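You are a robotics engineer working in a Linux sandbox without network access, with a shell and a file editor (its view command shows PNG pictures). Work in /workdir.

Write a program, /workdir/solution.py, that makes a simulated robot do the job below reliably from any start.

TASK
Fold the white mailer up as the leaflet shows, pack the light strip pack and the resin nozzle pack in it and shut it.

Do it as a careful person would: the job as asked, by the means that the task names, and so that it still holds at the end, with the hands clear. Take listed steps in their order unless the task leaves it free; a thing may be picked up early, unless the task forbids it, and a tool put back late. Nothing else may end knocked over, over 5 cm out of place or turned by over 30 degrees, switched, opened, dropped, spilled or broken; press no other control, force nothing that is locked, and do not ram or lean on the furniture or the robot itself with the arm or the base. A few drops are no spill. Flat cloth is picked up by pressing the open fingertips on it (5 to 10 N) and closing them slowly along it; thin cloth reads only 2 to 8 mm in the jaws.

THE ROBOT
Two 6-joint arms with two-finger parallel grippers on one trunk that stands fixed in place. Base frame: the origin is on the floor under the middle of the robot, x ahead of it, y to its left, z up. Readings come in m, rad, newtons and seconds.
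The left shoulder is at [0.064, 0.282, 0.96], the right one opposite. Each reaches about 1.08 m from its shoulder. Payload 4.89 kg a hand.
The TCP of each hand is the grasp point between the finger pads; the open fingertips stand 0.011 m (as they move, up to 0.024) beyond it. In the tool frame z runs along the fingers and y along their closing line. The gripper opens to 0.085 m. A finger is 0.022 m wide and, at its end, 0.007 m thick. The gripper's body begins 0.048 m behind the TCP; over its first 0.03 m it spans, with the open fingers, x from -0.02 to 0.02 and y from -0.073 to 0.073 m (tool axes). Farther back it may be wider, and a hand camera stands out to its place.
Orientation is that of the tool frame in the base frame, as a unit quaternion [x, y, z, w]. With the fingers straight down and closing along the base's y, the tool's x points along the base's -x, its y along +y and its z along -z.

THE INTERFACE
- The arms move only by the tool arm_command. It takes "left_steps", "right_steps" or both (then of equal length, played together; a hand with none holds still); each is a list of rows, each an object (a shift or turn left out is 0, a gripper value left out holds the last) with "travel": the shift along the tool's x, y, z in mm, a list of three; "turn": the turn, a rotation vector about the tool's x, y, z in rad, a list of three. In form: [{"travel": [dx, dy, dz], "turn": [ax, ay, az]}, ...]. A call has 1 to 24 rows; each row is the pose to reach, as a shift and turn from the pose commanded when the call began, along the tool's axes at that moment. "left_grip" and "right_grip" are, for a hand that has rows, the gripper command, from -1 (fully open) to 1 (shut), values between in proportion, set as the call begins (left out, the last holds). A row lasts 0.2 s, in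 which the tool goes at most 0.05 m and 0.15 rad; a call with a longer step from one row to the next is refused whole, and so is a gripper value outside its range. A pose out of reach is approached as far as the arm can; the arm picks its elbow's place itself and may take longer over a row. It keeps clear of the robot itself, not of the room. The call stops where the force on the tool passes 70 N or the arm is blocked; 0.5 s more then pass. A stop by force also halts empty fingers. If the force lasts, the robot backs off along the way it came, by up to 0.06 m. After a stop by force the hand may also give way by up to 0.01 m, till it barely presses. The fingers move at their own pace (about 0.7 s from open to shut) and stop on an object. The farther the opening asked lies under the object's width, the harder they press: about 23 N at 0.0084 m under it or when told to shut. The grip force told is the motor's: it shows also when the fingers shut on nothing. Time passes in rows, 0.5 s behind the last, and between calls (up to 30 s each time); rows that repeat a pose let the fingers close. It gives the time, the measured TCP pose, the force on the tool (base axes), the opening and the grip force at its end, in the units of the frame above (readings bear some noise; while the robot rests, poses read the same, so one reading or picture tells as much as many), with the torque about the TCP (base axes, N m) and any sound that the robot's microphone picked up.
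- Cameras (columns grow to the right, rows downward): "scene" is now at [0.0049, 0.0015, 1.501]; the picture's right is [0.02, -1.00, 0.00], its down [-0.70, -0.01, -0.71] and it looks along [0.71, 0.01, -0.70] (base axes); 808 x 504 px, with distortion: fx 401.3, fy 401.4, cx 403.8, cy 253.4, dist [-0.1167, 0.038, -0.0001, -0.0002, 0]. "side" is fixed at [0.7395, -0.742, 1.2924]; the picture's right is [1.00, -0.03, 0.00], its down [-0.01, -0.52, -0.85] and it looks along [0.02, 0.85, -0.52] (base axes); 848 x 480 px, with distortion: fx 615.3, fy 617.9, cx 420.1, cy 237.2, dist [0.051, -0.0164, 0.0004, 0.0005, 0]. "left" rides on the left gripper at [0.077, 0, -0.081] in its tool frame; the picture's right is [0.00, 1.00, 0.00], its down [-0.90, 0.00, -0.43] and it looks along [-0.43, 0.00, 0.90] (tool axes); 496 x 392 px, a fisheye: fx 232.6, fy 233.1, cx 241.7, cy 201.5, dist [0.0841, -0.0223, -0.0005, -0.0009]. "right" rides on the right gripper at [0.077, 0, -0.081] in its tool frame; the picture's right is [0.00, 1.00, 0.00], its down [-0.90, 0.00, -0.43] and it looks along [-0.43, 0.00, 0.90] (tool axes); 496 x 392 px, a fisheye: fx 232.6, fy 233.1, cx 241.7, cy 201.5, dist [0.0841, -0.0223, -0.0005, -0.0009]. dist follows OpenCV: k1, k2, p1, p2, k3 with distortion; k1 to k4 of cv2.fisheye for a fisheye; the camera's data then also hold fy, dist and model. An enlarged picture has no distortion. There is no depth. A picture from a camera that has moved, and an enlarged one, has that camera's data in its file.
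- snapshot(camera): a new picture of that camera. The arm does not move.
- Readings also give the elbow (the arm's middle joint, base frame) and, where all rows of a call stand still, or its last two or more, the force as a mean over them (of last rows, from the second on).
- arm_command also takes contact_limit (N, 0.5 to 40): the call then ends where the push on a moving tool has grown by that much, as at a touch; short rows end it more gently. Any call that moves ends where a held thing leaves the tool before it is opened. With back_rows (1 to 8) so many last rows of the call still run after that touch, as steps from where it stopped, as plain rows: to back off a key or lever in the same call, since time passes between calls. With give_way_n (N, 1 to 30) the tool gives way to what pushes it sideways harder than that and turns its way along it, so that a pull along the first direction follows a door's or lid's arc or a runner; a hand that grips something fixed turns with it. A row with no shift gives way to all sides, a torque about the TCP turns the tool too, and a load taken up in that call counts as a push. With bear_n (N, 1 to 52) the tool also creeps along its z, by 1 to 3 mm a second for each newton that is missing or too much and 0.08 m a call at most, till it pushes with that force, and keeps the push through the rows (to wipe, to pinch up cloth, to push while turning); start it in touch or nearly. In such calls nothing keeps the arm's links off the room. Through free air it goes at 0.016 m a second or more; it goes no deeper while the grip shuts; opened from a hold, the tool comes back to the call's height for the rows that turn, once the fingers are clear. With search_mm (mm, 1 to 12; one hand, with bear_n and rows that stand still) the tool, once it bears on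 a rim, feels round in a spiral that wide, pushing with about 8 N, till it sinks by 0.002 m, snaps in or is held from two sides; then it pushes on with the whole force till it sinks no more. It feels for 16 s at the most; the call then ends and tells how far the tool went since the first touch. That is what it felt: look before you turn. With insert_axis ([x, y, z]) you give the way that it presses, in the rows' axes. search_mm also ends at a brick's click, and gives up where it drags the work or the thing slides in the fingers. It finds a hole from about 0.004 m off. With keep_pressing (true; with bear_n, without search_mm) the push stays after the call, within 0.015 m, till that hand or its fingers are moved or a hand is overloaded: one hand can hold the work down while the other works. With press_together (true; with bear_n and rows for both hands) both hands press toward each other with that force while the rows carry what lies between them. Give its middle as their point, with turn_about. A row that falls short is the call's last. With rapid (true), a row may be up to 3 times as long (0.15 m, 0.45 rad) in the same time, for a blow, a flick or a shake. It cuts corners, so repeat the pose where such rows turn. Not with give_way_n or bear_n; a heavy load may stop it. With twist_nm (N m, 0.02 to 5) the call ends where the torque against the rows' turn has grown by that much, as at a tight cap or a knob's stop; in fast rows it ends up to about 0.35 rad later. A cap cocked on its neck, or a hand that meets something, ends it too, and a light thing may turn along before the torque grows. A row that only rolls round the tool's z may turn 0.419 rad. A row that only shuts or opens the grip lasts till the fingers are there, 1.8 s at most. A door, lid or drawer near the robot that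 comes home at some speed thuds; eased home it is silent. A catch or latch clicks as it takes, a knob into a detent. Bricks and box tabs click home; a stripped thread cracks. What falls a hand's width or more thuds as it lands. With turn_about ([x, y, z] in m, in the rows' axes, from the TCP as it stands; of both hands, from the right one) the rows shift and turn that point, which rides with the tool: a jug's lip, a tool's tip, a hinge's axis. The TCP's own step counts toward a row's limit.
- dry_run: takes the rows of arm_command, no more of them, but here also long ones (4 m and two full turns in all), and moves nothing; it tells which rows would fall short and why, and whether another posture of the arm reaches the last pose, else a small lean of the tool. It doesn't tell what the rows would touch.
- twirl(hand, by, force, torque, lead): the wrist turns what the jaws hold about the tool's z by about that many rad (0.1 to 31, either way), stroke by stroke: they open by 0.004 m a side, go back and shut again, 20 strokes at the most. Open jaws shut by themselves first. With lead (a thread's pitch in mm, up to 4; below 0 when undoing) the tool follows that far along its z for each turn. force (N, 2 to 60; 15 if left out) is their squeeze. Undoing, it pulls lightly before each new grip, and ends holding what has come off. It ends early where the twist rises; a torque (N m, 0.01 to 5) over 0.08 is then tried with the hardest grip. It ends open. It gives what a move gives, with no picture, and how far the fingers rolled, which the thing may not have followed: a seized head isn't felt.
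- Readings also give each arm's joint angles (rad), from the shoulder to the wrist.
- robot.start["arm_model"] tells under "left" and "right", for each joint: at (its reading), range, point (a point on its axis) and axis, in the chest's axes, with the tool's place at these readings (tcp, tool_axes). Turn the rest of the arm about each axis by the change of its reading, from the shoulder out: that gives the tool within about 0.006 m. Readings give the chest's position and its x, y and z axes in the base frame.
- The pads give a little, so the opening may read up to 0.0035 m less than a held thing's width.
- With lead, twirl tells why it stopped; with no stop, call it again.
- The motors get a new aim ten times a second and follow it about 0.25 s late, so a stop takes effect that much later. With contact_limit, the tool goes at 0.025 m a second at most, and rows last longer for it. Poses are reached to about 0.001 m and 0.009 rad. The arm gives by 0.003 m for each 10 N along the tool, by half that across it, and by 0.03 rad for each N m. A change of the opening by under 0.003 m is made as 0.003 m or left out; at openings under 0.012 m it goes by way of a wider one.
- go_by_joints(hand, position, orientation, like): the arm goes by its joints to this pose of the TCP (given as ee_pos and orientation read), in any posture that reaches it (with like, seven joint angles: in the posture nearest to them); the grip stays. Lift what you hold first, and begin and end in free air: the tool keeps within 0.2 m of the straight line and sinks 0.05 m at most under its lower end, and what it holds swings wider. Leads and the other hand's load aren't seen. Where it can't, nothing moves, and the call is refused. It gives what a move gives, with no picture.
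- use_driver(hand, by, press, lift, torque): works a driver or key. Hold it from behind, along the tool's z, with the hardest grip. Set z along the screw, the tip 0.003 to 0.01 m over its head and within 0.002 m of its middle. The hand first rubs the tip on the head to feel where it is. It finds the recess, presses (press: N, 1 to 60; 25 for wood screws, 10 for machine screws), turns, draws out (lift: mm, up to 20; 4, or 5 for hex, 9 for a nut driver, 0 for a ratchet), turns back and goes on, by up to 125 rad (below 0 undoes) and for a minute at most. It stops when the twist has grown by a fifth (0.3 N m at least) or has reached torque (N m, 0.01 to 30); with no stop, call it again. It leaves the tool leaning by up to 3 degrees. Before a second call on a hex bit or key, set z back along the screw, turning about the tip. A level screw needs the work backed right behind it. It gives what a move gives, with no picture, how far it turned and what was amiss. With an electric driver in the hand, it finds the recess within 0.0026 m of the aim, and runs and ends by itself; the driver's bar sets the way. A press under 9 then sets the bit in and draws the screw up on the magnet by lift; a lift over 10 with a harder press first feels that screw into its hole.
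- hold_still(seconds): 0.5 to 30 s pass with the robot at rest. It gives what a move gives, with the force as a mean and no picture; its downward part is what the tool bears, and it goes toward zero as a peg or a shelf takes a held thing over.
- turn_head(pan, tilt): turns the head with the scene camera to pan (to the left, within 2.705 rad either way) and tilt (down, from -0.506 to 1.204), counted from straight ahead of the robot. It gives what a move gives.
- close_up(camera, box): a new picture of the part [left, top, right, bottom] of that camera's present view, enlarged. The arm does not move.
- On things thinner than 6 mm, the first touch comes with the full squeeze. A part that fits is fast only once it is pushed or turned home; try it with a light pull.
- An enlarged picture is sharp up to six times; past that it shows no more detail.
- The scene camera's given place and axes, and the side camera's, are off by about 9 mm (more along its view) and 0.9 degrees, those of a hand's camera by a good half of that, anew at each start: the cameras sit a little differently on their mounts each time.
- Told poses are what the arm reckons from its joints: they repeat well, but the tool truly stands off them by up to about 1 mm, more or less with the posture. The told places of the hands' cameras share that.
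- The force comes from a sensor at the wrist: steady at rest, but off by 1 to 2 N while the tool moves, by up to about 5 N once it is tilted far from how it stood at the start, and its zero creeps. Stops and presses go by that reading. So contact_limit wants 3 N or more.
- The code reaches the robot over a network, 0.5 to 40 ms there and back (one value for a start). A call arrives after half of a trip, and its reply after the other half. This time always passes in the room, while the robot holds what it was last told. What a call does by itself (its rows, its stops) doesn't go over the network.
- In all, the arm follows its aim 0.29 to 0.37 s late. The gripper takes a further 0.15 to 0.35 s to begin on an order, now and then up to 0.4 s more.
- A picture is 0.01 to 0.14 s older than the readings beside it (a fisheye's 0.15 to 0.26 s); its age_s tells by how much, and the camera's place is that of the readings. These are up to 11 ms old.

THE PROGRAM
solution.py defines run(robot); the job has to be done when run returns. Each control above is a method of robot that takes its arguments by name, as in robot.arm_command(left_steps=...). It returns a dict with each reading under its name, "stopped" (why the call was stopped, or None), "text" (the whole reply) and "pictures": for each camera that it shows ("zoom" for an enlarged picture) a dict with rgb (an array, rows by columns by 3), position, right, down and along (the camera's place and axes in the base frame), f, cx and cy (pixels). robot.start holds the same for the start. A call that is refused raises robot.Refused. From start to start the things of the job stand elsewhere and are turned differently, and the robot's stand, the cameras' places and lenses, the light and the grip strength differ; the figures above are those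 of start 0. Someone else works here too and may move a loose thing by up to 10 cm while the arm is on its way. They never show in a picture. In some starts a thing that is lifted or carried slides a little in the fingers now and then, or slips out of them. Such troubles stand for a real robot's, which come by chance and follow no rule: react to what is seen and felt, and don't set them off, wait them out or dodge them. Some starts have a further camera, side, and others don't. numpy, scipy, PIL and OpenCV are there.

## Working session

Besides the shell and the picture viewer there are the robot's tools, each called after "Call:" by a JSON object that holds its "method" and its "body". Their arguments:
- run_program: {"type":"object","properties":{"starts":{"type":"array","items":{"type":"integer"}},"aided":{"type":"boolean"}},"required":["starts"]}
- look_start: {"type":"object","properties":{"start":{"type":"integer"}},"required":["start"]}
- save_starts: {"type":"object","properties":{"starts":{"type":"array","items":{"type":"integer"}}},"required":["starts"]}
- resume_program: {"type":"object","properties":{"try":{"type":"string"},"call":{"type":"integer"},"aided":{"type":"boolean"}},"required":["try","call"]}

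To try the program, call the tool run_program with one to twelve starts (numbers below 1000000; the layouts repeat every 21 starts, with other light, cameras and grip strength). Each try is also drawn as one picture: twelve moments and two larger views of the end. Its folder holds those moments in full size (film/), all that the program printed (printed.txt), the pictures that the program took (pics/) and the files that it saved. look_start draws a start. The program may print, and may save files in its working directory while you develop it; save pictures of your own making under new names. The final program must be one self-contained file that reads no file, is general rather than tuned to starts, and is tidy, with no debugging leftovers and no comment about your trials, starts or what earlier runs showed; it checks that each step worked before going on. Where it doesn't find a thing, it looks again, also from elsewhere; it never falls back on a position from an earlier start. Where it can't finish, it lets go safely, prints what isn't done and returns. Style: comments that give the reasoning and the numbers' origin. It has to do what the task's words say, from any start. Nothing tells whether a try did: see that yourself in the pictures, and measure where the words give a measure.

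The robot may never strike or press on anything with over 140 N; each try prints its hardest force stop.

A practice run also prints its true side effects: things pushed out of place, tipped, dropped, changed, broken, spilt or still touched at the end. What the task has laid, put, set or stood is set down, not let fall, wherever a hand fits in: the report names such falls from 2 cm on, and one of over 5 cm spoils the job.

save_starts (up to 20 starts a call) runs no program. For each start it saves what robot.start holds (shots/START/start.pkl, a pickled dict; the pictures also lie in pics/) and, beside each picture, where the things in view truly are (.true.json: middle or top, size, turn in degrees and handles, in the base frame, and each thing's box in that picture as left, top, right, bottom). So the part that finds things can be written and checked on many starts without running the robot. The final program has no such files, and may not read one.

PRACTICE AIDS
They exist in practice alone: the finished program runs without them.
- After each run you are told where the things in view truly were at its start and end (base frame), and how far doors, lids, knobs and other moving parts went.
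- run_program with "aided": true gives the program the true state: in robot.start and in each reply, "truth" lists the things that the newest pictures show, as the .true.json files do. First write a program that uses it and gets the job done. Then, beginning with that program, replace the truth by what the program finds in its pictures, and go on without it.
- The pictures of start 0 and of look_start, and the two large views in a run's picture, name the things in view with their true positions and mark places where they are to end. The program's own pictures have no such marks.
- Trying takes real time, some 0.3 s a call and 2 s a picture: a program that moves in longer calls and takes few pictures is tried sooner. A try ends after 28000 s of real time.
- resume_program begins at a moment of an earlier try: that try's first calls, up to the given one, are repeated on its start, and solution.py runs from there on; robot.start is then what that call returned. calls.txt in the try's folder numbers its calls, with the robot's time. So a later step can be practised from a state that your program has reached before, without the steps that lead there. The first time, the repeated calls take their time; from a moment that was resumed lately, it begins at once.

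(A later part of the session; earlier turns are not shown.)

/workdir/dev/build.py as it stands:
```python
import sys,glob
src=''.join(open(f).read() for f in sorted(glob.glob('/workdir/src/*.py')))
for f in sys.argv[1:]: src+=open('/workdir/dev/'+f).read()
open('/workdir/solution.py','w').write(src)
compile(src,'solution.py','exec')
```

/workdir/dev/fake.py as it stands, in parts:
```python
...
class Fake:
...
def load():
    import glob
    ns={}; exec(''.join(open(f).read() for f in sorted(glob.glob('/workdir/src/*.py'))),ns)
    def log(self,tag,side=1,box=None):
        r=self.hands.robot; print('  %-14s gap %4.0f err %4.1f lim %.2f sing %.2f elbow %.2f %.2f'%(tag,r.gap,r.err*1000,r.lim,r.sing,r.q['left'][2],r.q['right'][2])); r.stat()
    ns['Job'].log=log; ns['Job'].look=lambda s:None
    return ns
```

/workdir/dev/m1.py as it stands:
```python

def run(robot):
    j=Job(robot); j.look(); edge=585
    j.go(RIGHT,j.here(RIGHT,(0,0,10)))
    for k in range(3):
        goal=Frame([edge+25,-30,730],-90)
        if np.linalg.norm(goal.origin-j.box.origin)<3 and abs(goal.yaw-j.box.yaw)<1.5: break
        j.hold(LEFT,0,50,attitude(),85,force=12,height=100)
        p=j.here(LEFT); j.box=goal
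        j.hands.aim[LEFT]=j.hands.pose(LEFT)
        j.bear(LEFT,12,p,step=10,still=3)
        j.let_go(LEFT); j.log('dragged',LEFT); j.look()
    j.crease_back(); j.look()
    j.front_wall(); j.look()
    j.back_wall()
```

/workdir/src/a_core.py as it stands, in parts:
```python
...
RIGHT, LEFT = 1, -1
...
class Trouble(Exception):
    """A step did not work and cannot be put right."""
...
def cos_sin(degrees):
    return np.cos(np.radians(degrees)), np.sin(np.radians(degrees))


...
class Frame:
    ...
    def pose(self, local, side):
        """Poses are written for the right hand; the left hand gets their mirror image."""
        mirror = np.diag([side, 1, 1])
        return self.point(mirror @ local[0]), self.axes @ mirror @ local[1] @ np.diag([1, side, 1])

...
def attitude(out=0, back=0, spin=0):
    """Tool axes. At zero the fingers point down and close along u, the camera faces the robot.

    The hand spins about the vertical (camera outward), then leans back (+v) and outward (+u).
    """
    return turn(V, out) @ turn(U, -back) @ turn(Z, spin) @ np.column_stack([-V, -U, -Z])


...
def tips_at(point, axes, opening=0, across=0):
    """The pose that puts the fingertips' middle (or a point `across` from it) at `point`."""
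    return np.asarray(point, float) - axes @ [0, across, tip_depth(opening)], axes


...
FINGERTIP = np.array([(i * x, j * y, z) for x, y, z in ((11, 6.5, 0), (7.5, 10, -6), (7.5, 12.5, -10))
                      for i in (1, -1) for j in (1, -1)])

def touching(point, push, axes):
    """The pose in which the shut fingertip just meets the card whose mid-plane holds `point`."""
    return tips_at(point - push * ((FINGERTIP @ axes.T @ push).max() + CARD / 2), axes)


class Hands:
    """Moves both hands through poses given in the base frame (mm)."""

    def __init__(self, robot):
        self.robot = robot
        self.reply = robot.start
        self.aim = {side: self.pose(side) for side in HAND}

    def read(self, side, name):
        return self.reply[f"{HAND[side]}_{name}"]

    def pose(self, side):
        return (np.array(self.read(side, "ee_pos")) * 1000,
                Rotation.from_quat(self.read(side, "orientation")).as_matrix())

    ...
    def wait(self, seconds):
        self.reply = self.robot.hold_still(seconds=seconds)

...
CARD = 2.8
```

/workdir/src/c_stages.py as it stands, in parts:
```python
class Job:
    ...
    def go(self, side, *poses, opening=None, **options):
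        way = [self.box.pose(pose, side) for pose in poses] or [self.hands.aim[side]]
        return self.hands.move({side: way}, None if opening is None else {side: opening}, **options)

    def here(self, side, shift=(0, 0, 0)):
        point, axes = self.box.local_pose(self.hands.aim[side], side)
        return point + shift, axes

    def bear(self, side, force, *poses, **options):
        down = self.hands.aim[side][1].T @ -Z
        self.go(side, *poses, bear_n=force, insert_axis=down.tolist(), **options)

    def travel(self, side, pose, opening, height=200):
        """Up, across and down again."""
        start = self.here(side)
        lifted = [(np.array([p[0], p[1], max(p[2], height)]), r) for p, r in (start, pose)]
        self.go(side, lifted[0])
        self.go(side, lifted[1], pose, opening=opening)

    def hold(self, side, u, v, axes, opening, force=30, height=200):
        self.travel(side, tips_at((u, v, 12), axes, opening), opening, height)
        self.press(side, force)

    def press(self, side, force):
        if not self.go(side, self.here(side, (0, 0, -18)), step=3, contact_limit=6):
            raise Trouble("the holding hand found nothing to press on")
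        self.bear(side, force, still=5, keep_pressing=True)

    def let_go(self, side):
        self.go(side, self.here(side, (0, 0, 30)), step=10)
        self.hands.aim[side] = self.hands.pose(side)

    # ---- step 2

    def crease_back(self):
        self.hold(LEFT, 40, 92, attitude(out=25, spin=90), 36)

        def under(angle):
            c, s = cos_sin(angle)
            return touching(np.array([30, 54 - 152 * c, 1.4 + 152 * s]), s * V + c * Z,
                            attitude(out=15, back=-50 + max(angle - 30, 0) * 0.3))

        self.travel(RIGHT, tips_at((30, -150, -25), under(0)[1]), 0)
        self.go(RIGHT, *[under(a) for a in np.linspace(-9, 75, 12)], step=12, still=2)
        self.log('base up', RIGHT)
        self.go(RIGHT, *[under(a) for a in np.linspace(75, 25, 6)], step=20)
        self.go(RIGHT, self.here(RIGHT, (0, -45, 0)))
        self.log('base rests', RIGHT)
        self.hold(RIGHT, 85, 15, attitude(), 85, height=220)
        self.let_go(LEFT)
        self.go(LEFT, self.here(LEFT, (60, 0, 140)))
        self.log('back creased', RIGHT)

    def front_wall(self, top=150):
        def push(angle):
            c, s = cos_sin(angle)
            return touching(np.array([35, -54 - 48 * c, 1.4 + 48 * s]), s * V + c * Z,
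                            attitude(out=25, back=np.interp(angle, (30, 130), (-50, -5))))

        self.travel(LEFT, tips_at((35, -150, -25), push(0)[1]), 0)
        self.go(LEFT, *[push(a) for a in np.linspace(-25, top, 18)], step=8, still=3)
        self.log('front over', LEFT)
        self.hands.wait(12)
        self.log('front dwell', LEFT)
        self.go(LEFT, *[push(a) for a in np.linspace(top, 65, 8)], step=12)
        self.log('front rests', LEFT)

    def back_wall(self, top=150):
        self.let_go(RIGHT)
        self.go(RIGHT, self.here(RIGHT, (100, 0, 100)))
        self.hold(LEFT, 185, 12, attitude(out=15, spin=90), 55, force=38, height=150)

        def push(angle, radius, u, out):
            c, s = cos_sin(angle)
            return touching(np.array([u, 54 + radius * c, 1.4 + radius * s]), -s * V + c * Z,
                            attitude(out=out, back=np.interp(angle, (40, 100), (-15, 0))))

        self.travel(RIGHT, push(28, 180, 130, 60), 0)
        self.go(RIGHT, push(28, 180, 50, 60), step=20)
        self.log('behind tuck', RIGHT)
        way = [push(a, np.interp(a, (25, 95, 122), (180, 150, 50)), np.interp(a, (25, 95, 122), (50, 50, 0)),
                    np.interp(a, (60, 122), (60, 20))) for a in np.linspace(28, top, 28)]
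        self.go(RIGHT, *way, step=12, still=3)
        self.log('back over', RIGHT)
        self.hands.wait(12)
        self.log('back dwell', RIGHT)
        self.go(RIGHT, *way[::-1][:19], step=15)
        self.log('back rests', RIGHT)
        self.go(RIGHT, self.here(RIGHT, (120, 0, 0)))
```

```bash
cd /workdir && python3 - <<'E'
s=open('src/a_core.py').read()
old=s[s.index('def touching'):s.index('class Hands')]
new='''def touching(point, push, axes):
    """The pose in which the shut fingertip, pushing along `push`, meets the card at `point`.

    `point` lies in the card's mid-plane. The leading corners are averaged softly, so that
    the pose does not jump where one corner takes over from another.
    """
    corners = FINGERTIP @ axes.T
    lead = corners @ push
    weights = np.exp(lead / 2)
    contact = weights @ corners / weights.sum()
    return tips_at(point - contact - push * (lead.max() - contact @ push + CARD / 2), axes)


'''
s=s.replace(old,new)
open('src/a_core.py','w').write(s)
s=open('src/c_stages.py').read()
s=s.replace('''np.array([30, 54 - 152 * c, 1.4 + 152 * s]), s * V + c * Z,
                            attitude(out=15, back=-50 + max(angle - 30, 0) * 0.3))''','''np.array([35, 54 - 148 * c, 1.4 + 148 * s]), s * V + c * Z,
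                            attitude(out=30, back=-35))''')
s=s.replace("tips_at((30, -150, -25), under(0)[1])","tips_at((35, -135, -40), under(0)[1])").replace("np.linspace(-9, 75, 12)","np.linspace(-12, 75, 12)")
s=s.replace('''np.array([35, -54 - 48 * c, 1.4 + 48 * s]), s * V + c * Z,
                            attitude(out=25, back=np.interp(angle, (30, 130), (-50, -5))))''','''np.array([35, -54 - 45 * c, 1.4 + 45 * s]), s * V + c * Z,
                            attitude(out=np.interp(angle, (30, 130), (30, 20)), back=np.interp(angle, (30, 130), (-35, -10))))''')
s=s.replace("tips_at((35, -150, -25), push(0)[1])","tips_at((35, -135, -40), push(0)[1])").replace("np.linspace(-25, top, 18)","np.linspace(-40, top, 20)")
s=s.replace("(180, 150, 50)","(180, 150, 47)")
open('src/c_stages.py','w').write(s)
s=open('dev/m1.py').read()
s=s.replace("        j.hands.aim[LEFT]=j.hands.pose(LEFT)\n","")
open('dev/m1.py','w').write(s)
E
python3 dev/build.py aid.py m1.py
```

```text
(no output)
```

Call:
{"method": "run_program", "body": {"starts": [18], "aided": true}}

```text
start 18: the program ran to its end; ended at 150 s after 72 calls; force stops 0; side effects: mailer left inner is still touched; picture: runs/017_start18/film.png
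truly, at the start (base frame, m): white mailer middle [0.736, -0.046, 0.731], turned -88.0 degrees; light strip pack middle [0.85, -0.219, 0.738], turned 156.0 degrees; white mailer inside top [0.74, -0.046, 0.733], turned -88.0 degrees; resin nozzle pack middle [0.882, -0.322, 0.738], turned 66.0 degrees; white mailer left front ear middle [0.649, 0.059, 0.731], turned to -0.0 degrees (shut 90.0, open 0.0); white mailer left wall top middle [0.73, 0.105, 0.731], turned to 0.0 degrees (shut 90.0, open 0.0); white mailer left inner wall middle [0.728, 0.137, 0.731], turned to 0.0 degrees (shut 90.0, open 0.0); white mailer left outer wall middle [0.731, 0.072, 0.731], turned to -0.0 degrees (shut 90.0, open 0.0); white mailer front wall middle [0.652, -0.049, 0.731], turned to 0.0 degrees (shut 90.0, open 0.0); white mailer right inner wall middle [0.743, -0.229, 0.731], turned to 0.0 degrees (shut 90.0, open 0.0); white mailer right wall top middle [0.742, -0.197, 0.731], turned to 0.0 degrees (shut 90.0, open 0.0); white mailer left back ear middle [0.813, 0.066, 0.731], turned to 0.0 degrees (shut 90.0, open 0.0); white mailer right front ear middle [0.658, -0.158, 0.731], turned to -0.0 degrees (shut 90.0, open 0.0); white mailer right outer wall middle [0.74, -0.164, 0.731], turned to -0.0 degrees (shut 90.0, open 0.0); white mailer back wall middle [0.819, -0.043, 0.731], turned to -0.0 degrees (shut 90.0, open 0.0); white mailer right back ear middle [0.822, -0.151, 0.731], turned to 0.0 degrees (shut 90.0, open 0.0)
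truly, at the end (base frame, m): white mailer middle [0.622, -0.031, 0.732], turned -93.0 degrees; light strip pack middle [0.85, -0.219, 0.738], turned 156.0 degrees; white mailer inside top [0.626, -0.031, 0.733], turned -93.0 degrees; resin nozzle pack middle [0.882, -0.322, 0.738], turned 66.0 degrees; white mailer left inner wall middle [0.631, 0.152, 0.731], turned to 0.1 degrees (shut 90.0, open 0.0); white mailer left wall top middle [0.63, 0.12, 0.731], turned to -0.1 degrees (shut 90.0, open 0.0); white mailer left outer wall middle [0.628, 0.087, 0.732], turned to -0.0 degrees (shut 90.0, open 0.0); white mailer left back ear middle [0.709, 0.074, 0.736], turned to 0.5 degrees (shut 90.0, open 0.0); white mailer left front ear middle [0.568, 0.08, 0.759], turned to -0.4 degrees (shut 90.0, open 0.0); white mailer right lid wing middle [0.782, -0.137, 0.749], turned to 0.4 degrees (shut 90.0, open 0.0); white mailer right back ear middle [0.699, -0.143, 0.736], turned to 0.6 degrees (shut 90.0, open 0.0); white mailer left lid wing middle [0.791, 0.06, 0.749], turned to 0.2 degrees (shut 90.0, open 0.0); white mailer right inner wall middle [0.613, -0.214, 0.732], turned to -0.0 degrees (shut 90.0, open 0.0); white mailer right wall top middle [0.615, -0.182, 0.732], turned to 0.2 degrees (shut 90.0, open 0.0); white mailer back wall middle [0.705, -0.035, 0.736], turned to 9.1 degrees (shut 90.0, open 0.0); white mailer front wall middle [0.563, -0.028, 0.76], turned to 79.7 degrees (shut 90.0, open 0.0)
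truly, parts that move: white mailer left front ear turns from 90 (shut) to 0 (open) degrees: -0 at the start, -0.4 to -0 on the way, -0.4 at the end; white mailer left wall top turns from 90 (shut) to 0 (open) degrees: 0 at the start, -0.3 to 0 on the way, -0.1 at the end; white mailer left inner wall turns from 90 (shut) to 0 (open) degrees: 0 at the start, -0.3 to 0.1 on the way, 0.1 at the end; white mailer left outer wall turns from 90 (shut) to 0 (open) degrees: -0 at the start, -0 to 3.6 on the way, -0 at the end; white mailer front wall turns from 90 (shut) to 0 (open) degrees: 0 at the start, 0 to 134.4 on the way, 79.7 at the end; white mailer right inner wall turns from 90 (shut) to 0 (open) degrees: 0 at the start, 0 to 0 on the way, -0 at the end; white mailer right wall top turns from 90 (shut) to 0 (open) degrees: 0 at the start, 0 to 0.2 on the way, 0.2 at the end; white mailer left back ear turns from 90 (shut) to 0 (open) degrees: 0 at the start, -2.6 to 0.6 on the way, 0.5 at the end
dragged: tip [ 0.3 49.7 28.5] e [0. 0. 0.] F [ 0.1 -0.3 -1. ] w85.2 box [ 4 10  2] 0 t0 
dragged: tip [ 0.3 50.4 25.8] e [0. 0. 0.] F [-0.2 -0.2 -0.9] w85.2 box [0 1 2] 0 t0 
base up: tip [ 33.7   4.5 136.8] e [-0.5 -0.4  0.4] F [ 1.5 -4.6 -3.4] w0.0 box [ 1 39 54] 1 t71 front=8 back=71 Lbe=-3 Lout=3 Rout=2
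base rests: tip [  38.7 -127.6   46.5] e [-0.4  0.3  0.1] F [ 1.1 -1.5 -1.5] w0.0 box [ 1 10 29] 1 t30 back=30 front=1 Lout=4
back creased: tip [84.4 15.   2. ] e [-0.6  0.   0. ] F [ 3.5 -7.9 31.4] w85.5 box [1 2 1] 1 t0 back=8 front=1
front over: tip [ 28.7 -26.1  28. ] e [-0.6  0.2  2.3] F [ 0.4 -1.6  5.1] w0.0 box [ 0 11  1] -4 t0 front=134 back=8
front dwell: tip [ 28.7 -26.   27.9] e [-0.6  0.2  2.2] F [ 0.4 -1.7  4.9] w0.0 box [ 0 11  1] -4 t0 front=134 back=8
front rests: tip [ 36.6 -82.8  32.3] e [-0.   0.8 -0.7] F [-0.6  0.2  1. ] w0.0 box [ 0 11  1] -4 t0 front=80 back=8
behind tuck: tip [ 48.8 223.   70.5] e [-0.9  0.2  0.9] F [ 1.9 -2.3  0.2] w0.0 box [ 0 -2  2] 0 t0 back=9 front=80
back over: tip [-5.7 25.2 28.8] e [-0.6 -0.1  0.6] F [ 1.5 -2.1  1.4] w0.0 box [ 0 -2  2] 0 t0 back=9 front=80
back dwell: tip [-5.7 25.2 28.8] e [-0.6 -0.1  0.6] F [ 1.5 -2.1  1.4] w0.0 box [ 0 -2  2] 0 t0 back=9 front=80
back rests: tip [ 50.8 124.1 139.8] e [-0.3 -0.1  0.3] F [ 1.2 -3.7  1.3] w0.0 box [ 0 -2  2] 0 t0 back=9
```

```bash
cd /workdir && python3 - <<'E'
s=open('src/c_stages.py').read()
old=s[s.index("        self.log('base rests', RIGHT)"):s.index("    def front_wall")]
new='''        self.let_go(LEFT)
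        self.go(LEFT, self.here(LEFT, (80, 0, 140)))
        self.log('base rests', RIGHT)
        axes = attitude(back=15)
        arc = [tips_at((40, 54 - 42 * c + 11, 3 + 42 * s), axes, 85) for c, s in map(cos_sin, (60, 45, 30, 12))]
        self.travel(RIGHT, (arc[0][0] + 40 * Z, axes), 85, height=220)
        self.go(RIGHT, *arc, step=6)
        self.log('rocked', RIGHT)
        self.press(RIGHT, 40)
        self.log('back creased', RIGHT)

'''
s=s.replace(old,new)
s=s.replace("np.array([35, -54 - 45 * c","np.array([15, -54 - 45 * c").replace("(30, 20)), back=np.interp(angle, (30, 130), (-35, -10))","(30, 30)), back=np.interp(angle, (30, 130), (-35, -15))")
s=s.replace("tips_at((35, -135, -40), push(0)[1])","tips_at((15, -135, -40), push(0)[1])")
s=s.replace('''        self.go(LEFT, *[push(a) for a in np.linspace(-40, top, 20)], step=8, still=3)
''','''        self.go(LEFT, *[push(a) for a in np.linspace(-40, 40, 9)], step=8, still=3)
        self.log('front 40', LEFT)
        self.go(LEFT, *[push(a) for a in np.linspace(40, 120, 9)], step=8, still=3)
        self.log('front 120', LEFT)
        self.go(LEFT, *[push(a) for a in np.linspace(120, top, 5)], step=4, still=3)
''')
open('src/c_stages.py','w').write(s)
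E
cat > dev/m3.py <<'E'

def run(robot):
    j=Job(robot); j.look()
    j.crease_back(); j.look()
    j.front_wall(); j.look()
    j.back_wall()
E
python3 - <<'E'
import sys; sys.path.insert(0,'/workdir/dev')
import fake
ns=fake.load()
for c in ((705,-115),):
    print(c); j=ns['Job'](fake.Fake()); j.box=ns['Frame']([*c,730],-90)
    j.crease_back(); j.front_wall(); j.back_wall()
E
python3 dev/build.py aid.py m3.py; grep -n "snapshot\|close_up" runs/017_start18/calls.txt | head -8
```

```text
(705, -115)
  base up        gap   96 err  0.0 lim 0.45 sing 0.92 elbow 0.98 2.04
  base rests     gap   96 err  0.0 lim 0.48 sing 0.91 elbow 1.05 2.39
  rocked         gap   78 err  0.1 lim 0.46 sing 0.93 elbow 1.05 1.20
  back creased   gap  108 err  0.0 lim 1.02 sing 1.00 elbow 1.05 1.20
  front 40       gap   74 err  0.1 lim 0.91 sing 0.88 elbow 1.85 1.20
  front 120      gap   30 err  0.0 lim 1.02 sing 0.95 elbow 1.64 1.20
  front over     gap   24 err  0.1 lim 1.08 sing 0.94 elbow 1.57 1.20
  front dwell    gap 1000000000 err  0.0 lim 9.00 sing 9.00 elbow 1.57 1.20
  front rests    gap   24 err  0.1 lim 1.05 sing 0.94 elbow 1.82 1.20
  behind tuck    gap   76 err  0.0 lim 0.82 sing 0.49 elbow 1.48 1.11
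  back over      gap  126 err  0.1 lim 0.82 sing 0.49 elbow 1.48 1.52
  back dwell     gap 1000000000 err  0.0 lim 9.00 sing 9.00 elbow 1.48 1.52
  back rests     gap  126 err  0.1 lim 1.14 sing 0.58 elbow 1.48 1.40
1:1 0.1 s snapshot
10:10 15.4 s snapshot
11:11 15.5 s close_up
12:12 15.5 s snapshot
19:19 24.9 s close_up
20:20 25.0 s snapshot
29:29 47.4 s close_up
32:32 51.5 s close_up
```

Call:
{"method": "resume_program", "body": {"try": "017_start18", "call": 20, "aided": true}}

```text
start 18: the program ran to its end; ended at 159 s after 59 calls; force stops 0; side effects: side bench is still touched; picture: runs/018_start18/film.png
truly, at the start (base frame, m): white mailer middle [0.736, -0.046, 0.731], turned -88.0 degrees; light strip pack middle [0.85, -0.219, 0.738], turned 156.0 degrees; white mailer inside top [0.74, -0.046, 0.733], turned -88.0 degrees; resin nozzle pack middle [0.882, -0.322, 0.738], turned 66.0 degrees; white mailer left front ear middle [0.649, 0.059, 0.731], turned to -0.0 degrees (shut 90.0, open 0.0); white mailer left wall top middle [0.73, 0.105, 0.731], turned to 0.0 degrees (shut 90.0, open 0.0); white mailer left inner wall middle [0.728, 0.137, 0.731], turned to 0.0 degrees (shut 90.0, open 0.0); white mailer left outer wall middle [0.731, 0.072, 0.731], turned to -0.0 degrees (shut 90.0, open 0.0); white mailer front wall middle [0.652, -0.049, 0.731], turned to 0.0 degrees (shut 90.0, open 0.0); white mailer right inner wall middle [0.743, -0.229, 0.731], turned to 0.0 degrees (shut 90.0, open 0.0); white mailer right wall top middle [0.742, -0.197, 0.731], turned to 0.0 degrees (shut 90.0, open 0.0); white mailer left back ear middle [0.813, 0.066, 0.731], turned to 0.0 degrees (shut 90.0, open 0.0); white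 mailer right front ear middle [0.658, -0.158, 0.731], turned to -0.0 degrees (shut 90.0, open 0.0); white mailer right outer wall middle [0.74, -0.164, 0.731], turned to -0.0 degrees (shut 90.0, open 0.0); white mailer back wall middle [0.819, -0.043, 0.731], turned to -0.0 degrees (shut 90.0, open 0.0); white mailer right back ear middle [0.822, -0.151, 0.731], turned to 0.0 degrees (shut 90.0, open 0.0)
truly, at the end (base frame, m): white mailer middle [0.75, -0.128, 0.755], turned -91.0 degrees; light strip pack middle [0.85, -0.219, 0.738], turned 156.0 degrees; white mailer inside top [0.755, -0.128, 0.755], turned -91.0 degrees; resin nozzle pack middle [0.882, -0.322, 0.738], turned 66.0 degrees; white mailer right front ear middle [0.698, -0.232, 0.804], turned to -1.0 degrees (shut 90.0, open 0.0); white mailer right outer wall middle [0.747, -0.246, 0.763], turned to -1.2 degrees (shut 90.0, open 0.0); white mailer right wall top middle [0.746, -0.279, 0.765], turned to -0.8 degrees (shut 90.0, open 0.0); white mailer front wall middle [0.701, -0.124, 0.797], turned to 80.7 degrees (shut 90.0, open 0.0); white mailer right inner wall middle [0.745, -0.311, 0.766], turned to -0.5 degrees (shut 90.0, open 0.0); white mailer left inner wall middle [0.756, 0.055, 0.745], turned to 1.2 degrees (shut 90.0, open 0.0); white mailer right back ear middle [0.828, -0.239, 0.754], turned to 0.0 degrees (shut 90.0, open 0.0); white mailer left wall top middle [0.755, 0.022, 0.745], turned to 1.2 degrees (shut 90.0, open 0.0); white mailer left front ear middle [0.704, -0.015, 0.788], turned to 1.4 degrees (shut 90.0, open 0.0); white mailer back wall middle [0.832, -0.131, 0.747], turned to 24.9 degrees (shut 90.0, open 0.0); white mailer left outer wall middle [0.754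, -0.01, 0.747], turned to 1.7 degrees (shut 90.0, open 0.0); white mailer right lid wing middle [0.91, -0.23, 0.768], turned to 0.1 degrees (shut 90.0, open 0.0)
truly, parts that move: white mailer left front ear turns from 90 (shut) to 0 (open) degrees: -0 at the start, -4.2 to 1.4 on the way, 1.4 at the end; white mailer left wall top turns from 90 (shut) to 0 (open) degrees: 0 at the start, 0 to 1.2 on the way, 1.2 at the end; white mailer left inner wall turns from 90 (shut) to 0 (open) degrees: 0 at the start, 0 to 1.2 on the way, 1.2 at the end; white mailer left outer wall turns from 90 (shut) to 0 (open) degrees: -0 at the start, -0 to 2.7 on the way, 1.7 at the end; white mailer front wall turns from 90 (shut) to 0 (open) degrees: 0 at the start, 0 to 136.8 on the way, 80.7 at the end; white mailer right inner wall turns from 90 (shut) to 0 (open) degrees: 0 at the start, -0.5 to 0 on the way, -0.5 at the end; white mailer right wall top turns from 90 (shut) to 0 (open) degrees: 0 at the start, -0.8 to 0 on the way, -0.8 at the end; white mailer left back ear turns from 90 (shut) to 0 (open) degrees: 0 at the start, -1.4 to 1.6 on the way, 1 at the end
base up: tip [ 34.3   4.8 135.9] e [ 0.1 -0.1 -0.5] F [ 1.6 -4.3 -3.3] w0.0 box [ 1 39 53] 1 t71 front=8 back=71 Lbe=2 Lout=2 Lwing=1 Rout=2
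base rests: tip [  39.2 -127.4   45.8] e [ 0.   0.5 -0.6] F [ 1.6 -1.8 -1.8] w0.0 box [ 1 10 29] 1 t31 front=1 Rout=1 Lout=1 Lbe=1 Lwing=1 back=30
rocked: tip [40.2 24.1 11.8] e [ 0.3  0.2 -0.1] F [-0.2  0.4  1.7] w85.2 box [1 1 4] 1 t2 back=30 front=1 Lbe=1 Lwing=1 Lout=1
back creased: tip [37.5 24.4  3.4] e [-2.4  0.3  0. ] F [-0.3 -5.5 29.3] w86.4 box [1 1 1] 1 t0 back=29 front=1 Lbe=1 Lwing=1
front 40: tip [ 17.7 -92.9  14. ] e [-0.8  0.9 -1.1] F [ 0.1 -1.8 -2.5] w0.0 box [ 0 10  1] -4 t0 front=34 back=29 Lbe=1
front 120: tip [  8.9 -43.1  42.1] e [-0.2  0.5  1.3] F [ 1.2 -3.6  2.4] w0.0 box [ 0 10  1] -4 t0 front=106 back=29 Lbe=1
front over: tip [  7.2 -24.   30. ] e [-0.7  1.3  3.5] F [ 1.  -3.   7.1] w0.0 box [ 0 10  1] -4 t0 front=136 back=29 Rfe=-4 Lfe=-4
front dwell: tip [  7.2 -24.   29.8] e [-0.7  1.3  3.3] F [ 0.8 -2.3  6.6] w0.0 box [ 0 10  1] -4 t0 front=137 back=29 Rfe=-4 Lfe=-4
front rests: tip [ 15.8 -82.2  32.6] e [-0.4  1.3 -0.2] F [-0.3  0.5  0.9] w0.0 box [ 0 10  1] -4 t0 front=81 back=29 Lfe=-1 Rfe=-1 Lbe=1
behind tuck: tip [ 49.7 223.   69.4] e [ 0.1  0.3 -0.2] F [ 1.4 -2.9  0.4] w0.0 box [ 90 133  24] 2 t14 back=25 Lbe=1 Lwing=1 front=81 Lout=2 Lin=1 Lfe=1 Rout=-1
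back over: tip [-4.5 26.1 28.1] e [ 0.6  1.  -0.2] F [ 0.7 -1.5  0.7] w0.0 box [ 90 133  25] 2 t15 Lfe=1 front=81 Lout=2 Ltop=1 Lin=1 Lbe=1 Rfe=-1 back=25 Rout=-1 Lwing=1
back dwell: tip [-4.5 26.1 28.1] e [ 0.6  1.  -0.2] F [ 0.6 -1.5  0.7] w0.0 box [ 90 133  25] 2 t15 Lfe=1 front=81 Lout=2 Ltop=1 Lin=1 Lbe=1 Rfe=-1 back=25 Rout=-1 Lwing=1
back rests: tip [ 51.7 124.3 139.2] e [ 0.7  0.1 -0.4] F [ 1.1 -3.1  1.1] w0.0 box [ 90 133  25] 2 t15 front=81 Lfe=1 Lin=1 Rfe=-1 back=25 Lout=2 Ltop=1 Rout=-1 Lbe=1
```

View /workdir/runs/018_start18/film.png

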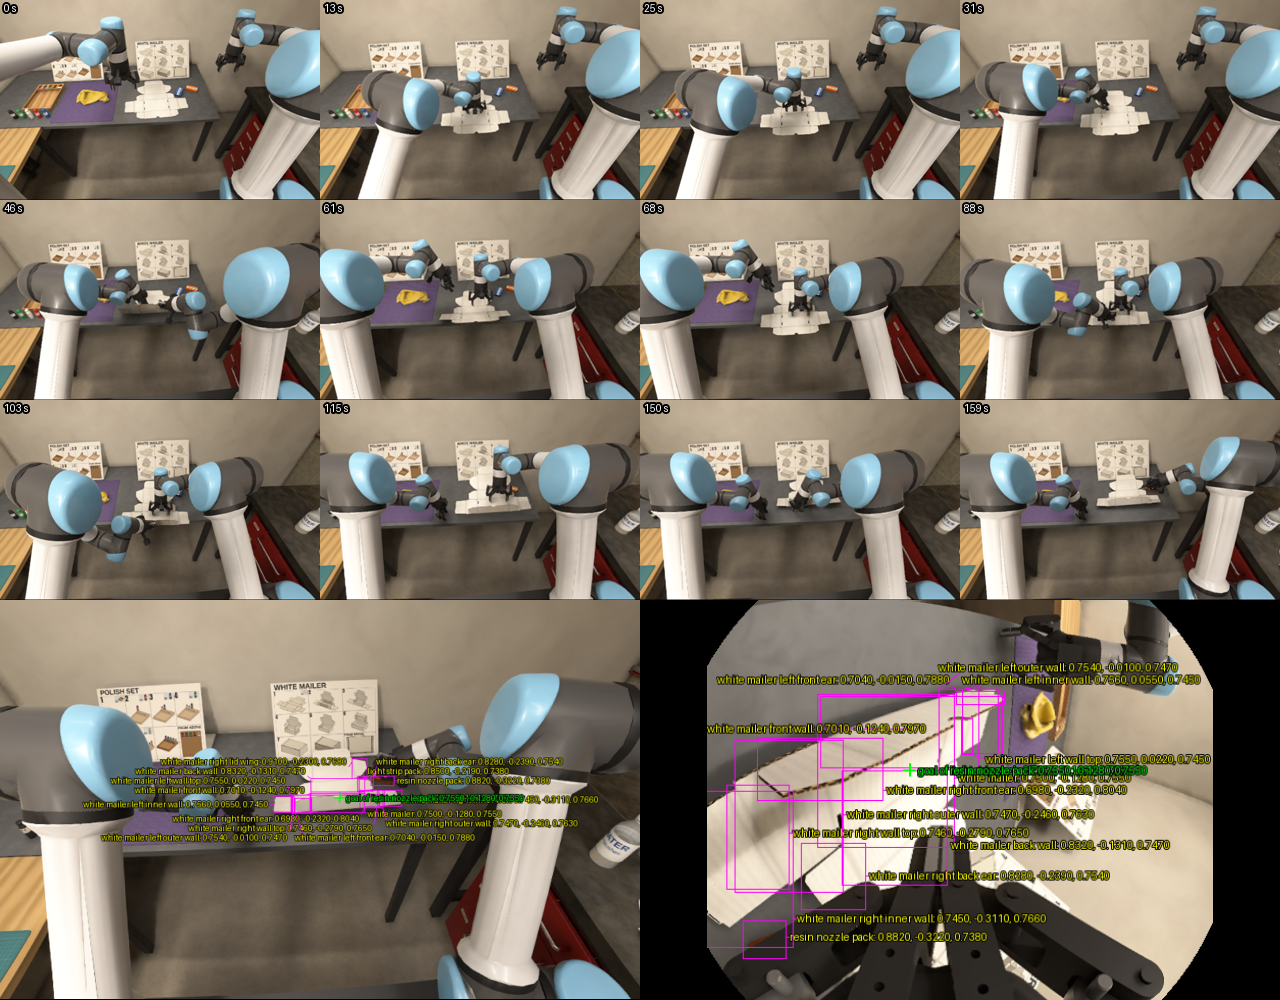

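```bash
cd /workdir; sed 's/[a-z]* joints allow[^]]*]//' runs/018_start18/calls.log | cut -c1-200 | tail -22
```

```text
t=70.2 [-1] n=1 {} {} e=[[0.4, -0.5, 0.3]] | 
t=74.9 [-1] n=20 {-1: 0} {} e=[[0.7, -0.7, -0.5]] | 
t=80.4 [-1] n=24 {} {} e=[[0.9, -0.8, -1.1]] | 
t=85.2 [-1] n=20 {} {} e=[[0.5, -0.2, 1.3]] | 
t=88.3 [-1] n=12 {} {} e=[[1.3, -0.6, 3.5]] | 
t=103.2 [-1] n=8 {} {} e=[[1.3, -0.3, -0.2]] | 
t=104.7 [1] n=4 {} {} e=[[0.0, 0.0, 0.0]] |  stopped in row 4 (right hand): the held thing left the tool; the commanded pose is now the measured one
t=105.8 [1] n=2 {} {} e=[[-0.3, 0.1, -0.5]] | 
t=107.3 [1] n=4 {} {} e=[[0.4, -0.7, 0.0]] | 
t=109.5 [-1] n=3 {} {} e=[[1.4, -0.3, 0.4]] | 
t=113.6 [-1] n=17 {-1: 55} {} e=[[2.1, -1.4, -0.5]] | 
t=115.5 [-1] n=7 {} {'contact_limit': 6} e=[[2.3, -1.5, 0.0]] |  stopped in row 7 (left hand): the force on the tool changed by as much as was asked; the commanded pose now lies on the row's line, as 
t=118.1 [-1] n=6 {} {'bear_n': 38, 'keep_pressing': True} e=[[3.7, -1.8, 0.0]] | 
t=121.0 [1] n=2 {} {} e=[[0.8, -0.3, -0.5]] | 
t=124.3 [1] n=13 {1: 0} {} e=[[1.0, -0.1, -0.6]] | 
t=125.8 [1] n=4 {} {} e=[[0.3, -0.1, -0.2]] | 
t=131.3 [1] n=24 {} {} e=[[1.0, -0.7, -0.4]] | 
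t=136.8 [1] n=24 {} {} e=[[0.9, -0.7, -0.3]] | 
t=137.9 [1] n=2 {} {} e=[[1.0, -0.7, -0.2]] | 
t=156.0 [1] n=24 {} {} e=[[0.3, -0.4, -0.2]] | 
t=157.0 [1] n=1 {} {} e=[[0.1, -0.7, -0.4]] | 
t=158.5 [1] n=4 {} {} e=[[0.3, -0.7, -0.8]] | 
```

```bash
cd /workdir; grep -n " 10[0-9]\.. s" runs/018_start18/calls.txt; cat > dev/m4.py <<'E'

def run(robot):
    j=Job(robot); j.look()
    j.log('start'); 
    j.go(RIGHT,j.here(RIGHT,(0,0,15)),step=5); j.log('15')
    j.go(RIGHT,j.here(RIGHT,(0,0,15)),step=5); j.log('30')
    robot.close_up(camera='side',box=[250,120,600,360])
    j.go(RIGHT,j.here(RIGHT,(30,0,30))); j.log('60')
    robot.close_up(camera='side',box=[250,120,600,360])
E
python3 dev/build.py aid.py m4.py
```

```text
54:54 100.8 s hold_still
55:55 100.9 s close_up
56:56 103.2 s arm_command
57:57 103.2 s close_up
58:58 103.2 s snapshot
59:59 104.7 s arm_command
60:60 105.8 s arm_command
61:61 107.3 s arm_command
62:62 109.5 s arm_command
```

Call:
{"method": "resume_program", "body": {"try": "018_start18", "call": 58, "aided": true}}

```text
start 18: the program ran to its end; ended at 109 s after 12 calls; force stops 0; side effects: mailer is still touched; mailer does not stay where it was left; picture: runs/019_start18/film.png
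truly, at the start (base frame, m): white mailer middle [0.736, -0.046, 0.731], turned -88.0 degrees; light strip pack middle [0.85, -0.219, 0.738], turned 156.0 degrees; white mailer inside top [0.74, -0.046, 0.733], turned -88.0 degrees; resin nozzle pack middle [0.882, -0.322, 0.738], turned 66.0 degrees; white mailer left front ear middle [0.649, 0.059, 0.731], turned to -0.0 degrees (shut 90.0, open 0.0); white mailer left wall top middle [0.73, 0.105, 0.731], turned to 0.0 degrees (shut 90.0, open 0.0); white mailer left inner wall middle [0.728, 0.137, 0.731], turned to 0.0 degrees (shut 90.0, open 0.0); white mailer left outer wall middle [0.731, 0.072, 0.731], turned to -0.0 degrees (shut 90.0, open 0.0); white mailer front wall middle [0.652, -0.049, 0.731], turned to 0.0 degrees (shut 90.0, open 0.0); white mailer right inner wall middle [0.743, -0.229, 0.731], turned to 0.0 degrees (shut 90.0, open 0.0); white mailer right wall top middle [0.742, -0.197, 0.731], turned to 0.0 degrees (shut 90.0, open 0.0); white mailer left back ear middle [0.813, 0.066, 0.731], turned to 0.0 degrees (shut 90.0, open 0.0); white mailer right front ear middle [0.658, -0.158, 0.731], turned to -0.0 degrees (shut 90.0, open 0.0); white mailer right outer wall middle [0.74, -0.164, 0.731], turned to -0.0 degrees (shut 90.0, open 0.0); white mailer back wall middle [0.819, -0.043, 0.731], turned to -0.0 degrees (shut 90.0, open 0.0); white mailer right back ear middle [0.822, -0.151, 0.731], turned to 0.0 degrees (shut 90.0, open 0.0)
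truly, at the end (base frame, m): white mailer middle [0.62, -0.061, 0.787], turned -93.0 degrees; light strip pack middle [0.85, -0.219, 0.738], turned 156.0 degrees; white mailer inside top [0.624, -0.061, 0.789], turned -93.0 degrees; resin nozzle pack middle [0.882, -0.322, 0.738], turned 66.0 degrees; white mailer back wall middle [0.699, -0.064, 0.803], turned to 29.1 degrees (shut 90.0, open 0.0); white mailer front wall middle [0.561, -0.057, 0.815], turned to 81.2 degrees (shut 90.0, open 0.0); white mailer left front ear middle [0.566, 0.051, 0.81], turned to -1.1 degrees (shut 90.0, open 0.0); white mailer right outer wall middle [0.614, -0.179, 0.792], turned to 0.1 degrees (shut 90.0, open 0.0); white mailer right back ear middle [0.693, -0.173, 0.806], turned to 0.4 degrees (shut 90.0, open 0.0); white mailer right front ear middle [0.556, -0.166, 0.818], turned to -1.1 degrees (shut 90.0, open 0.0); white mailer right wall top middle [0.613, -0.212, 0.793], turned to -0.0 degrees (shut 90.0, open 0.0); white mailer left outer wall middle [0.625, 0.057, 0.783], turned to 0.9 degrees (shut 90.0, open 0.0); white mailer lid middle [0.77, -0.066, 0.845], turned to 0.2 degrees (shut 90.0, open 0.0); white mailer left wall top middle [0.627, 0.09, 0.783], turned to 0.1 degrees (shut 90.0, open 0.0); white mailer right lid wing middle [0.766, -0.164, 0.848], turned to 0.3 degrees (shut 90.0, open 0.0); white mailer right inner wall middle [0.611, -0.244, 0.794], turned to -0.0 degrees (shut 90.0, open 0.0)
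truly, parts that move: white mailer left front ear turns from 90 (shut) to 0 (open) degrees: -0 at the start, -4.2 to -0 on the way, -1.1 at the end; white mailer left wall top turns from 90 (shut) to 0 (open) degrees: 0 at the start, 0 to 0.1 on the way, 0.1 at the end; white mailer left inner wall turns from 90 (shut) to 0 (open) degrees: 0 at the start, 0 to 0 on the way, -0 at the end; white mailer left outer wall turns from 90 (shut) to 0 (open) degrees: -0 at the start, -0 to 2.7 on the way, 0.9 at the end; white mailer front wall turns from 90 (shut) to 0 (open) degrees: 0 at the start, 0 to 136.8 on the way, 81.2 at the end; white mailer right inner wall turns from 90 (shut) to 0 (open) degrees: 0 at the start, 0 to 0 on the way, -0 at the end; white mailer right wall top turns from 90 (shut) to 0 (open) degrees: 0 at the start, 0 to 0 on the way, -0 at the end; white mailer left back ear turns from 90 (shut) to 0 (open) degrees: 0 at the start, -1.4 to 1.6 on the way, 1.3 at the end
start: tip [37.1 20.8  2.8] e [0. 0. 0.] F [ 1.8  3.3 39.5] w86.8 box [0 0 1] 0 t0 front=81 back=29 Lfe=-1 Rfe=-1 Lbe=1
15: tip [37.8 16.9  3.2] e [  0.7  -3.7 -14.4] F [-0.7  3.7  8. ] w86.4 box [ 1 -5  2] 1 t0 front=81 back=29 Lfe=-1 Rfe=-1 Lbe=1
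30: tip [37.3 20.4 32.5] e [ 0.2 -0.2  0.4] F [-0.3  0.4 -0.1] w85.2 box [ 0 -1 28] 0 t2 front=81 back=29 Lfe=-1 Rfe=-1 Lbe=1
60: tip [66.7 20.3 62. ] e [-0.4 -0.4 -0.1] F [-0.5  1.   0. ] w85.2 box [30  0 57] 0 t2 back=29 front=81 Lfe=-1 Rfe=-1
```

```bash
cd /workdir && python3 - <<'E'
s=open('src/c_stages.py').read()
a=s.index("    def press(self")
s=s[:a]+'''    def press(self, side, force):
        if not self.go(side, self.here(side, (0, 0, -18)), step=3, contact_limit=6):
            raise Trouble("the holding hand found nothing to press on")
        self.bear(side, force, still=8, keep_pressing=True)

    def let_go(self, side):
        self.go(side, self.here(side, (0, 0, 35)), step=10)
        self.hands.aim[side] = self.hands.pose(side)

    def reach_under(self, side, u, edge):
        """Brings the shut fingers under card that overhangs the table up to v = edge."""
        axes = attitude(out=30, back=-35)
        self.travel(side, touching(np.array([u, edge - 20, -24]), Z, axes), 0)
        self.go(side, touching(np.array([u, edge + 12, -24]), Z, axes), step=15)

    # ---- step 2

    def crease_back(self):
        self.hold(LEFT, 40, 90, attitude(out=10, spin=90), 24, force=20)

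        def under(angle):
            c, s = cos_sin(angle)
            return touching(np.array([35, 54 - 152 * c, 1.4 + 152 * s]), s * V + c * Z,
                            attitude(out=30, back=-35))

        self.reach_under(RIGHT, 35, -113)
        self.go(RIGHT, *[under(a) for a in np.linspace(0, 75, 12)], step=12, still=5)
        self.log('base up', RIGHT)
        self.go(RIGHT, *[under(a) for a in np.linspace(75, 20, 6)], step=20)
        self.go(RIGHT, self.here(RIGHT, (0, -45, 0)))
        self.let_go(LEFT)
        self.go(LEFT, self.here(LEFT, (80, 0, 140)))
        self.log('base rests', RIGHT)
        arc = [tips_at((32, 54 - 42 * c + 11, 3 + 42 * s), attitude(), 60) for c, s in map(cos_sin, (60, 45, 30, 12))]
        self.travel(RIGHT, (arc[0][0] + 40 * Z, attitude()), 60, height=220)
        self.go(RIGHT, *arc, step=6)
        self.press(RIGHT, 28)
        self.log('back creased', RIGHT)

    def front_wall(self, top=150):
        def push(angle):
            c, s = cos_sin(angle)
            return touching(np.array([35, -54 - 45 * c, 1.4 + 45 * s]), s * V + c * Z,
                            attitude(out=30, back=np.interp(angle, (30, 130), (-35, -15))))

        self.reach_under(LEFT, 35, -113)
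        self.go(LEFT, *[push(a) for a in np.linspace(0, 120, 13)], step=8, still=3)
        self.log('front 120', LEFT)
        self.go(LEFT, *[push(a) for a in np.linspace(120, top, 5)], step=4, still=3)
        self.log('front over', LEFT)
        self.hands.wait(12)
        self.go(LEFT, *[push(a) for a in np.linspace(top, 60, 8)], step=12)
        self.log('front rests', LEFT)

    def back_wall(self, top=150):
        self.let_go(RIGHT)
        self.go(RIGHT, self.here(RIGHT, (100, 0, 100)))
        self.hold(LEFT, 182, 12, attitude(out=5, spin=90), 50, force=30, height=150)
        self.log('held', LEFT); self.look()

        def push(angle, radius, u, out):
            c, s = cos_sin(angle)
            return touching(np.array([u, 54 + radius * c, 1.4 + radius * s]), -s * V + c * Z,
                            attitude(out=out, back=np.interp(angle, (40, 100), (-15, 0))))

        self.travel(RIGHT, push(18, 180, 130, 60), 0)
        self.go(RIGHT, push(18, 180, 55, 60), step=20)
        self.log('behind tuck', RIGHT)
        way = [push(a, np.interp(a, (25, 95, 122), (180, 150, 47)), np.interp(a, (25, 95, 122), (55, 50, 0)),
                    np.interp(a, (60, 122), (60, 20))) for a in np.linspace(18, top, 28)]
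        self.go(RIGHT, *way[:9], step=12, still=2)
        self.log('back 57', RIGHT)
        self.go(RIGHT, *way[9:17], step=12, still=2)
        self.log('back 96', RIGHT)
        self.go(RIGHT, *way[17:], step=12, still=3)
        self.log('back over', RIGHT)
        self.hands.wait(12)
        self.go(RIGHT, *way[::-1][:19], step=15)
        self.log('back rests', RIGHT)
        self.go(RIGHT, self.here(RIGHT, (120, 0, 0)))
'''
open('src/c_stages.py','w').write(s)
E
cat > dev/fk.py <<'E'
import sys; sys.path.insert(0,'/workdir/dev')
import fake
ns=fake.load()
for c in eval(sys.argv[2]) if len(sys.argv)>2 else ((705,-115),):
    print(c); j=ns['Job'](fake.Fake()); j.box=ns['Frame']([*c,730],-90); exec(sys.argv[1],{**ns,'j':j})
E
python3 dev/fk.py "j.crease_back(); j.front_wall(); j.back_wall()"; python3 dev/build.py aid.py m3.py
```

```text
(705, -115)
  base up        gap   76 err  0.1 lim 0.45 sing 0.93 elbow 0.81 2.04
  base rests     gap   76 err  0.1 lim 0.46 sing 0.93 elbow 0.88 2.40
  back creased   gap   53 err  0.1 lim 0.44 sing 0.93 elbow 0.88 1.45
  front 120      gap   37 err  0.1 lim 0.84 sing 0.94 elbow 1.68 1.45
  front over     gap   27 err  0.1 lim 1.10 sing 0.94 elbow 1.61 1.45
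  front rests    gap   27 err  0.0 lim 0.99 sing 0.94 elbow 1.87 1.45
  held           gap   60 err  0.1 lim 0.98 sing 0.94 elbow 1.41 1.49
  behind tuck    gap  221 err  0.0 lim 0.75 sing 0.49 elbow 1.41 1.04
  back 57        gap  222 err  0.1 lim 0.75 sing 0.49 elbow 1.41 1.34
  back 96        gap  181 err  0.0 lim 1.07 sing 0.50 elbow 1.41 1.49
  back over      gap  105 err  0.0 lim 1.17 sing 0.82 elbow 1.41 1.52
  back rests     gap  105 err  0.1 lim 1.08 sing 0.51 elbow 1.41 1.37
```

Call:
{"method": "resume_program", "body": {"try": "017_start18", "call": 20, "aided": true}}

```text
start 18: the program ran to its end; ended at 157 s after 59 calls; force stops 0; side effects: mailer left inner is still touched; picture: runs/020_start18/film.png
truly, at the start (base frame, m): white mailer middle [0.736, -0.046, 0.731], turned -88.0 degrees; light strip pack middle [0.85, -0.219, 0.738], turned 156.0 degrees; white mailer inside top [0.74, -0.046, 0.733], turned -88.0 degrees; resin nozzle pack middle [0.882, -0.322, 0.738], turned 66.0 degrees; white mailer left front ear middle [0.649, 0.059, 0.731], turned to -0.0 degrees (shut 90.0, open 0.0); white mailer left wall top middle [0.73, 0.105, 0.731], turned to 0.0 degrees (shut 90.0, open 0.0); white mailer left inner wall middle [0.728, 0.137, 0.731], turned to 0.0 degrees (shut 90.0, open 0.0); white mailer left outer wall middle [0.731, 0.072, 0.731], turned to -0.0 degrees (shut 90.0, open 0.0); white mailer front wall middle [0.652, -0.049, 0.731], turned to 0.0 degrees (shut 90.0, open 0.0); white mailer right inner wall middle [0.743, -0.229, 0.731], turned to 0.0 degrees (shut 90.0, open 0.0); white mailer right wall top middle [0.742, -0.197, 0.731], turned to 0.0 degrees (shut 90.0, open 0.0);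 white mailer left back ear middle [0.813, 0.066, 0.731], turned to 0.0 degrees (shut 90.0, open 0.0); white mailer right front ear middle [0.658, -0.158, 0.731], turned to -0.0 degrees (shut 90.0, open 0.0); white mailer right outer wall middle [0.74, -0.164, 0.731], turned to -0.0 degrees (shut 90.0, open 0.0); white mailer back wall middle [0.819, -0.043, 0.731], turned to -0.0 degrees (shut 90.0, open 0.0); white mailer right back ear middle [0.822, -0.151, 0.731], turned to 0.0 degrees (shut 90.0, open 0.0)
truly, at the end (base frame, m): white mailer middle [0.632, -0.021, 0.732], turned -86.0 degrees; light strip pack middle [0.85, -0.219, 0.738], turned 156.0 degrees; white mailer inside top [0.636, -0.021, 0.733], turned -86.0 degrees; resin nozzle pack middle [0.882, -0.322, 0.738], turned 66.0 degrees; white mailer left inner wall middle [0.618, 0.162, 0.731], turned to 0.2 degrees (shut 90.0, open 0.0); white mailer left wall top middle [0.621, 0.129, 0.731], turned to -0.2 degrees (shut 90.0, open 0.0); white mailer left outer wall middle [0.623, 0.097, 0.732], turned to -0.0 degrees (shut 90.0, open 0.0); white mailer left back ear middle [0.692, 0.086, 0.761], turned to -43.8 degrees (shut 90.0, open 0.0); white mailer left front ear middle [0.565, 0.083, 0.759], turned to -5.6 degrees (shut 90.0, open 0.0); white mailer right lid wing middle [0.7, -0.115, 0.842], turned to 0.9 degrees (shut 90.0, open 0.0); white mailer left lid wing middle [0.686, 0.082, 0.842], turned to 0.2 degrees (shut 90.0, open 0.0); white mailer right back ear middle [0.707, -0.118, 0.761], turned to -43.7 degrees (shut 90.0, open 0.0); white mailer right inner wall middle [0.645, -0.204, 0.732], turned to 0.2 degrees (shut 90.0, open 0.0); white mailer back wall middle [0.683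, -0.017, 0.761], turned to 95.6 degrees (shut 90.0, open 0.0); white mailer right wall top middle [0.643, -0.172, 0.732], turned to 0.2 degrees (shut 90.0, open 0.0); white mailer front wall middle [0.575, -0.025, 0.761], turned to 84.5 degrees (shut 90.0, open 0.0)
truly, parts that move: white mailer left front ear turns from 90 (shut) to 0 (open) degrees: -0 at the start, -16.8 to -0 on the way, -5.6 at the end; white mailer left wall top turns from 90 (shut) to 0 (open) degrees: 0 at the start, -0.2 to 0 on the way, -0.2 at the end; white mailer left inner wall turns from 90 (shut) to 0 (open) degrees: 0 at the start, 0 to 0.2 on the way, 0.2 at the end; white mailer left outer wall turns from 90 (shut) to 0 (open) degrees: -0 at the start, -0 to 3 on the way, -0 at the end; white mailer front wall turns from 90 (shut) to 0 (open) degrees: 0 at the start, 0 to 142.3 on the way, 84.5 at the end; white mailer right inner wall turns from 90 (shut) to 0 (open) degrees: 0 at the start, 0 to 0.2 on the way, 0.2 at the end; white mailer right wall top turns from 90 (shut) to 0 (open) degrees: 0 at the start, 0 to 0.2 on the way, 0.2 at the end; white mailer left back ear turns from 90 (shut) to 0 (open) degrees: 0 at the start, -77.4 to 0.1 on the way, -43.8 at the end
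base up: tip [ 34.6   3.2 140.1] e [ 0.3 -0.8 -0.2] F [ 1.3 -4.7 -3.2] w0.0 box [ 1 38 53] 1 t72 back=72 front=6 Lout=1
base rests: tip [  39.4 -136.1   35. ] e [ 0.1 -0.1 -0.5] F [ 1.1 -0.5 -0.3] w0.0 box [ 1  9 31] 0 t33 front=1 Lout=1 back=32
back creased: tip [32.2 23.6  2. ] e [ 0.1 -0.4  0. ] F [ 1.8 -7.  25. ] w63.2 box [ 1 -1  1] 0 t0 back=31 front=1
front 120: tip [ 29.  -43.1  42.4] e [-0.   0.5  1.5] F [ 1.  -3.8  0.5] w0.0 box [0 1 1] 0 t0 front=117 back=31
front over: tip [ 28.4 -25.3  30.1] e [0.5 0.  3.7] F [ 5.3 -7.1  7.4] w0.0 box [0 2 1] 0 t0 front=142 back=31 Lfe=-15 Rfe=-15
front rests: tip [ 36.6 -84.9  30.4] e [-0.2  1.2  0.7] F [-0.5  0.2  1.1] w0.0 box [0 2 1] 0 t0 back=31 front=85 Lfe=-6 Rfe=-6
held: tip [181.6  14.4   2.7] e [-0.5  2.6  0. ] F [ 0.5 -3.  24.8] w52.4 box [0 0 2] 0 t0 Lfe=-6 Rfe=-6
behind tuck: tip [ 53.1 233.4  40.7] e [-1.   0.8  0.6] F [ 1.6 -3.1  0.6] w0.0 box [0 0 2] 0 t0 Lfe=-6 back=31 front=85
back 57: tip [ 52.2 156.3 126.9] e [-0.2  0.9  0.5] F [ 1.8 -2.3  0.5] w0.0 box [0 0 4] 0 t1 Lout=1 lid=4 Lfe=-6 back=56 front=85
back 96: tip [ 45.2  52.4 146.2] e [-0.   1.3  0.1] F [ 2.8 -1.2  3. ] w0.0 box [0 0 6] 0 t3 Lout=3 lid=6 Lfe=-6 back=93
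back over: tip [ 3.  29.9 46.7] e [ 9.4  4.9 17.9] F [33.8 -2.5 39.1] w0.0 box [-10  20   2] 4 t0 lid=-29 back=148 Lbe=-24 front=85 Lfe=-6 Rbe=-24 tuck=-11
back rests: tip [ 52.3 143.2 132.9] e [-0.1  0.9  0.4] F [ 0.5 -3.2  2.2] w0.0 box [-10  20   2] 4 t0 Lbe=-44 Lfe=-6 tuck=-1 lid=-20 Rbe=-44 back=96
```

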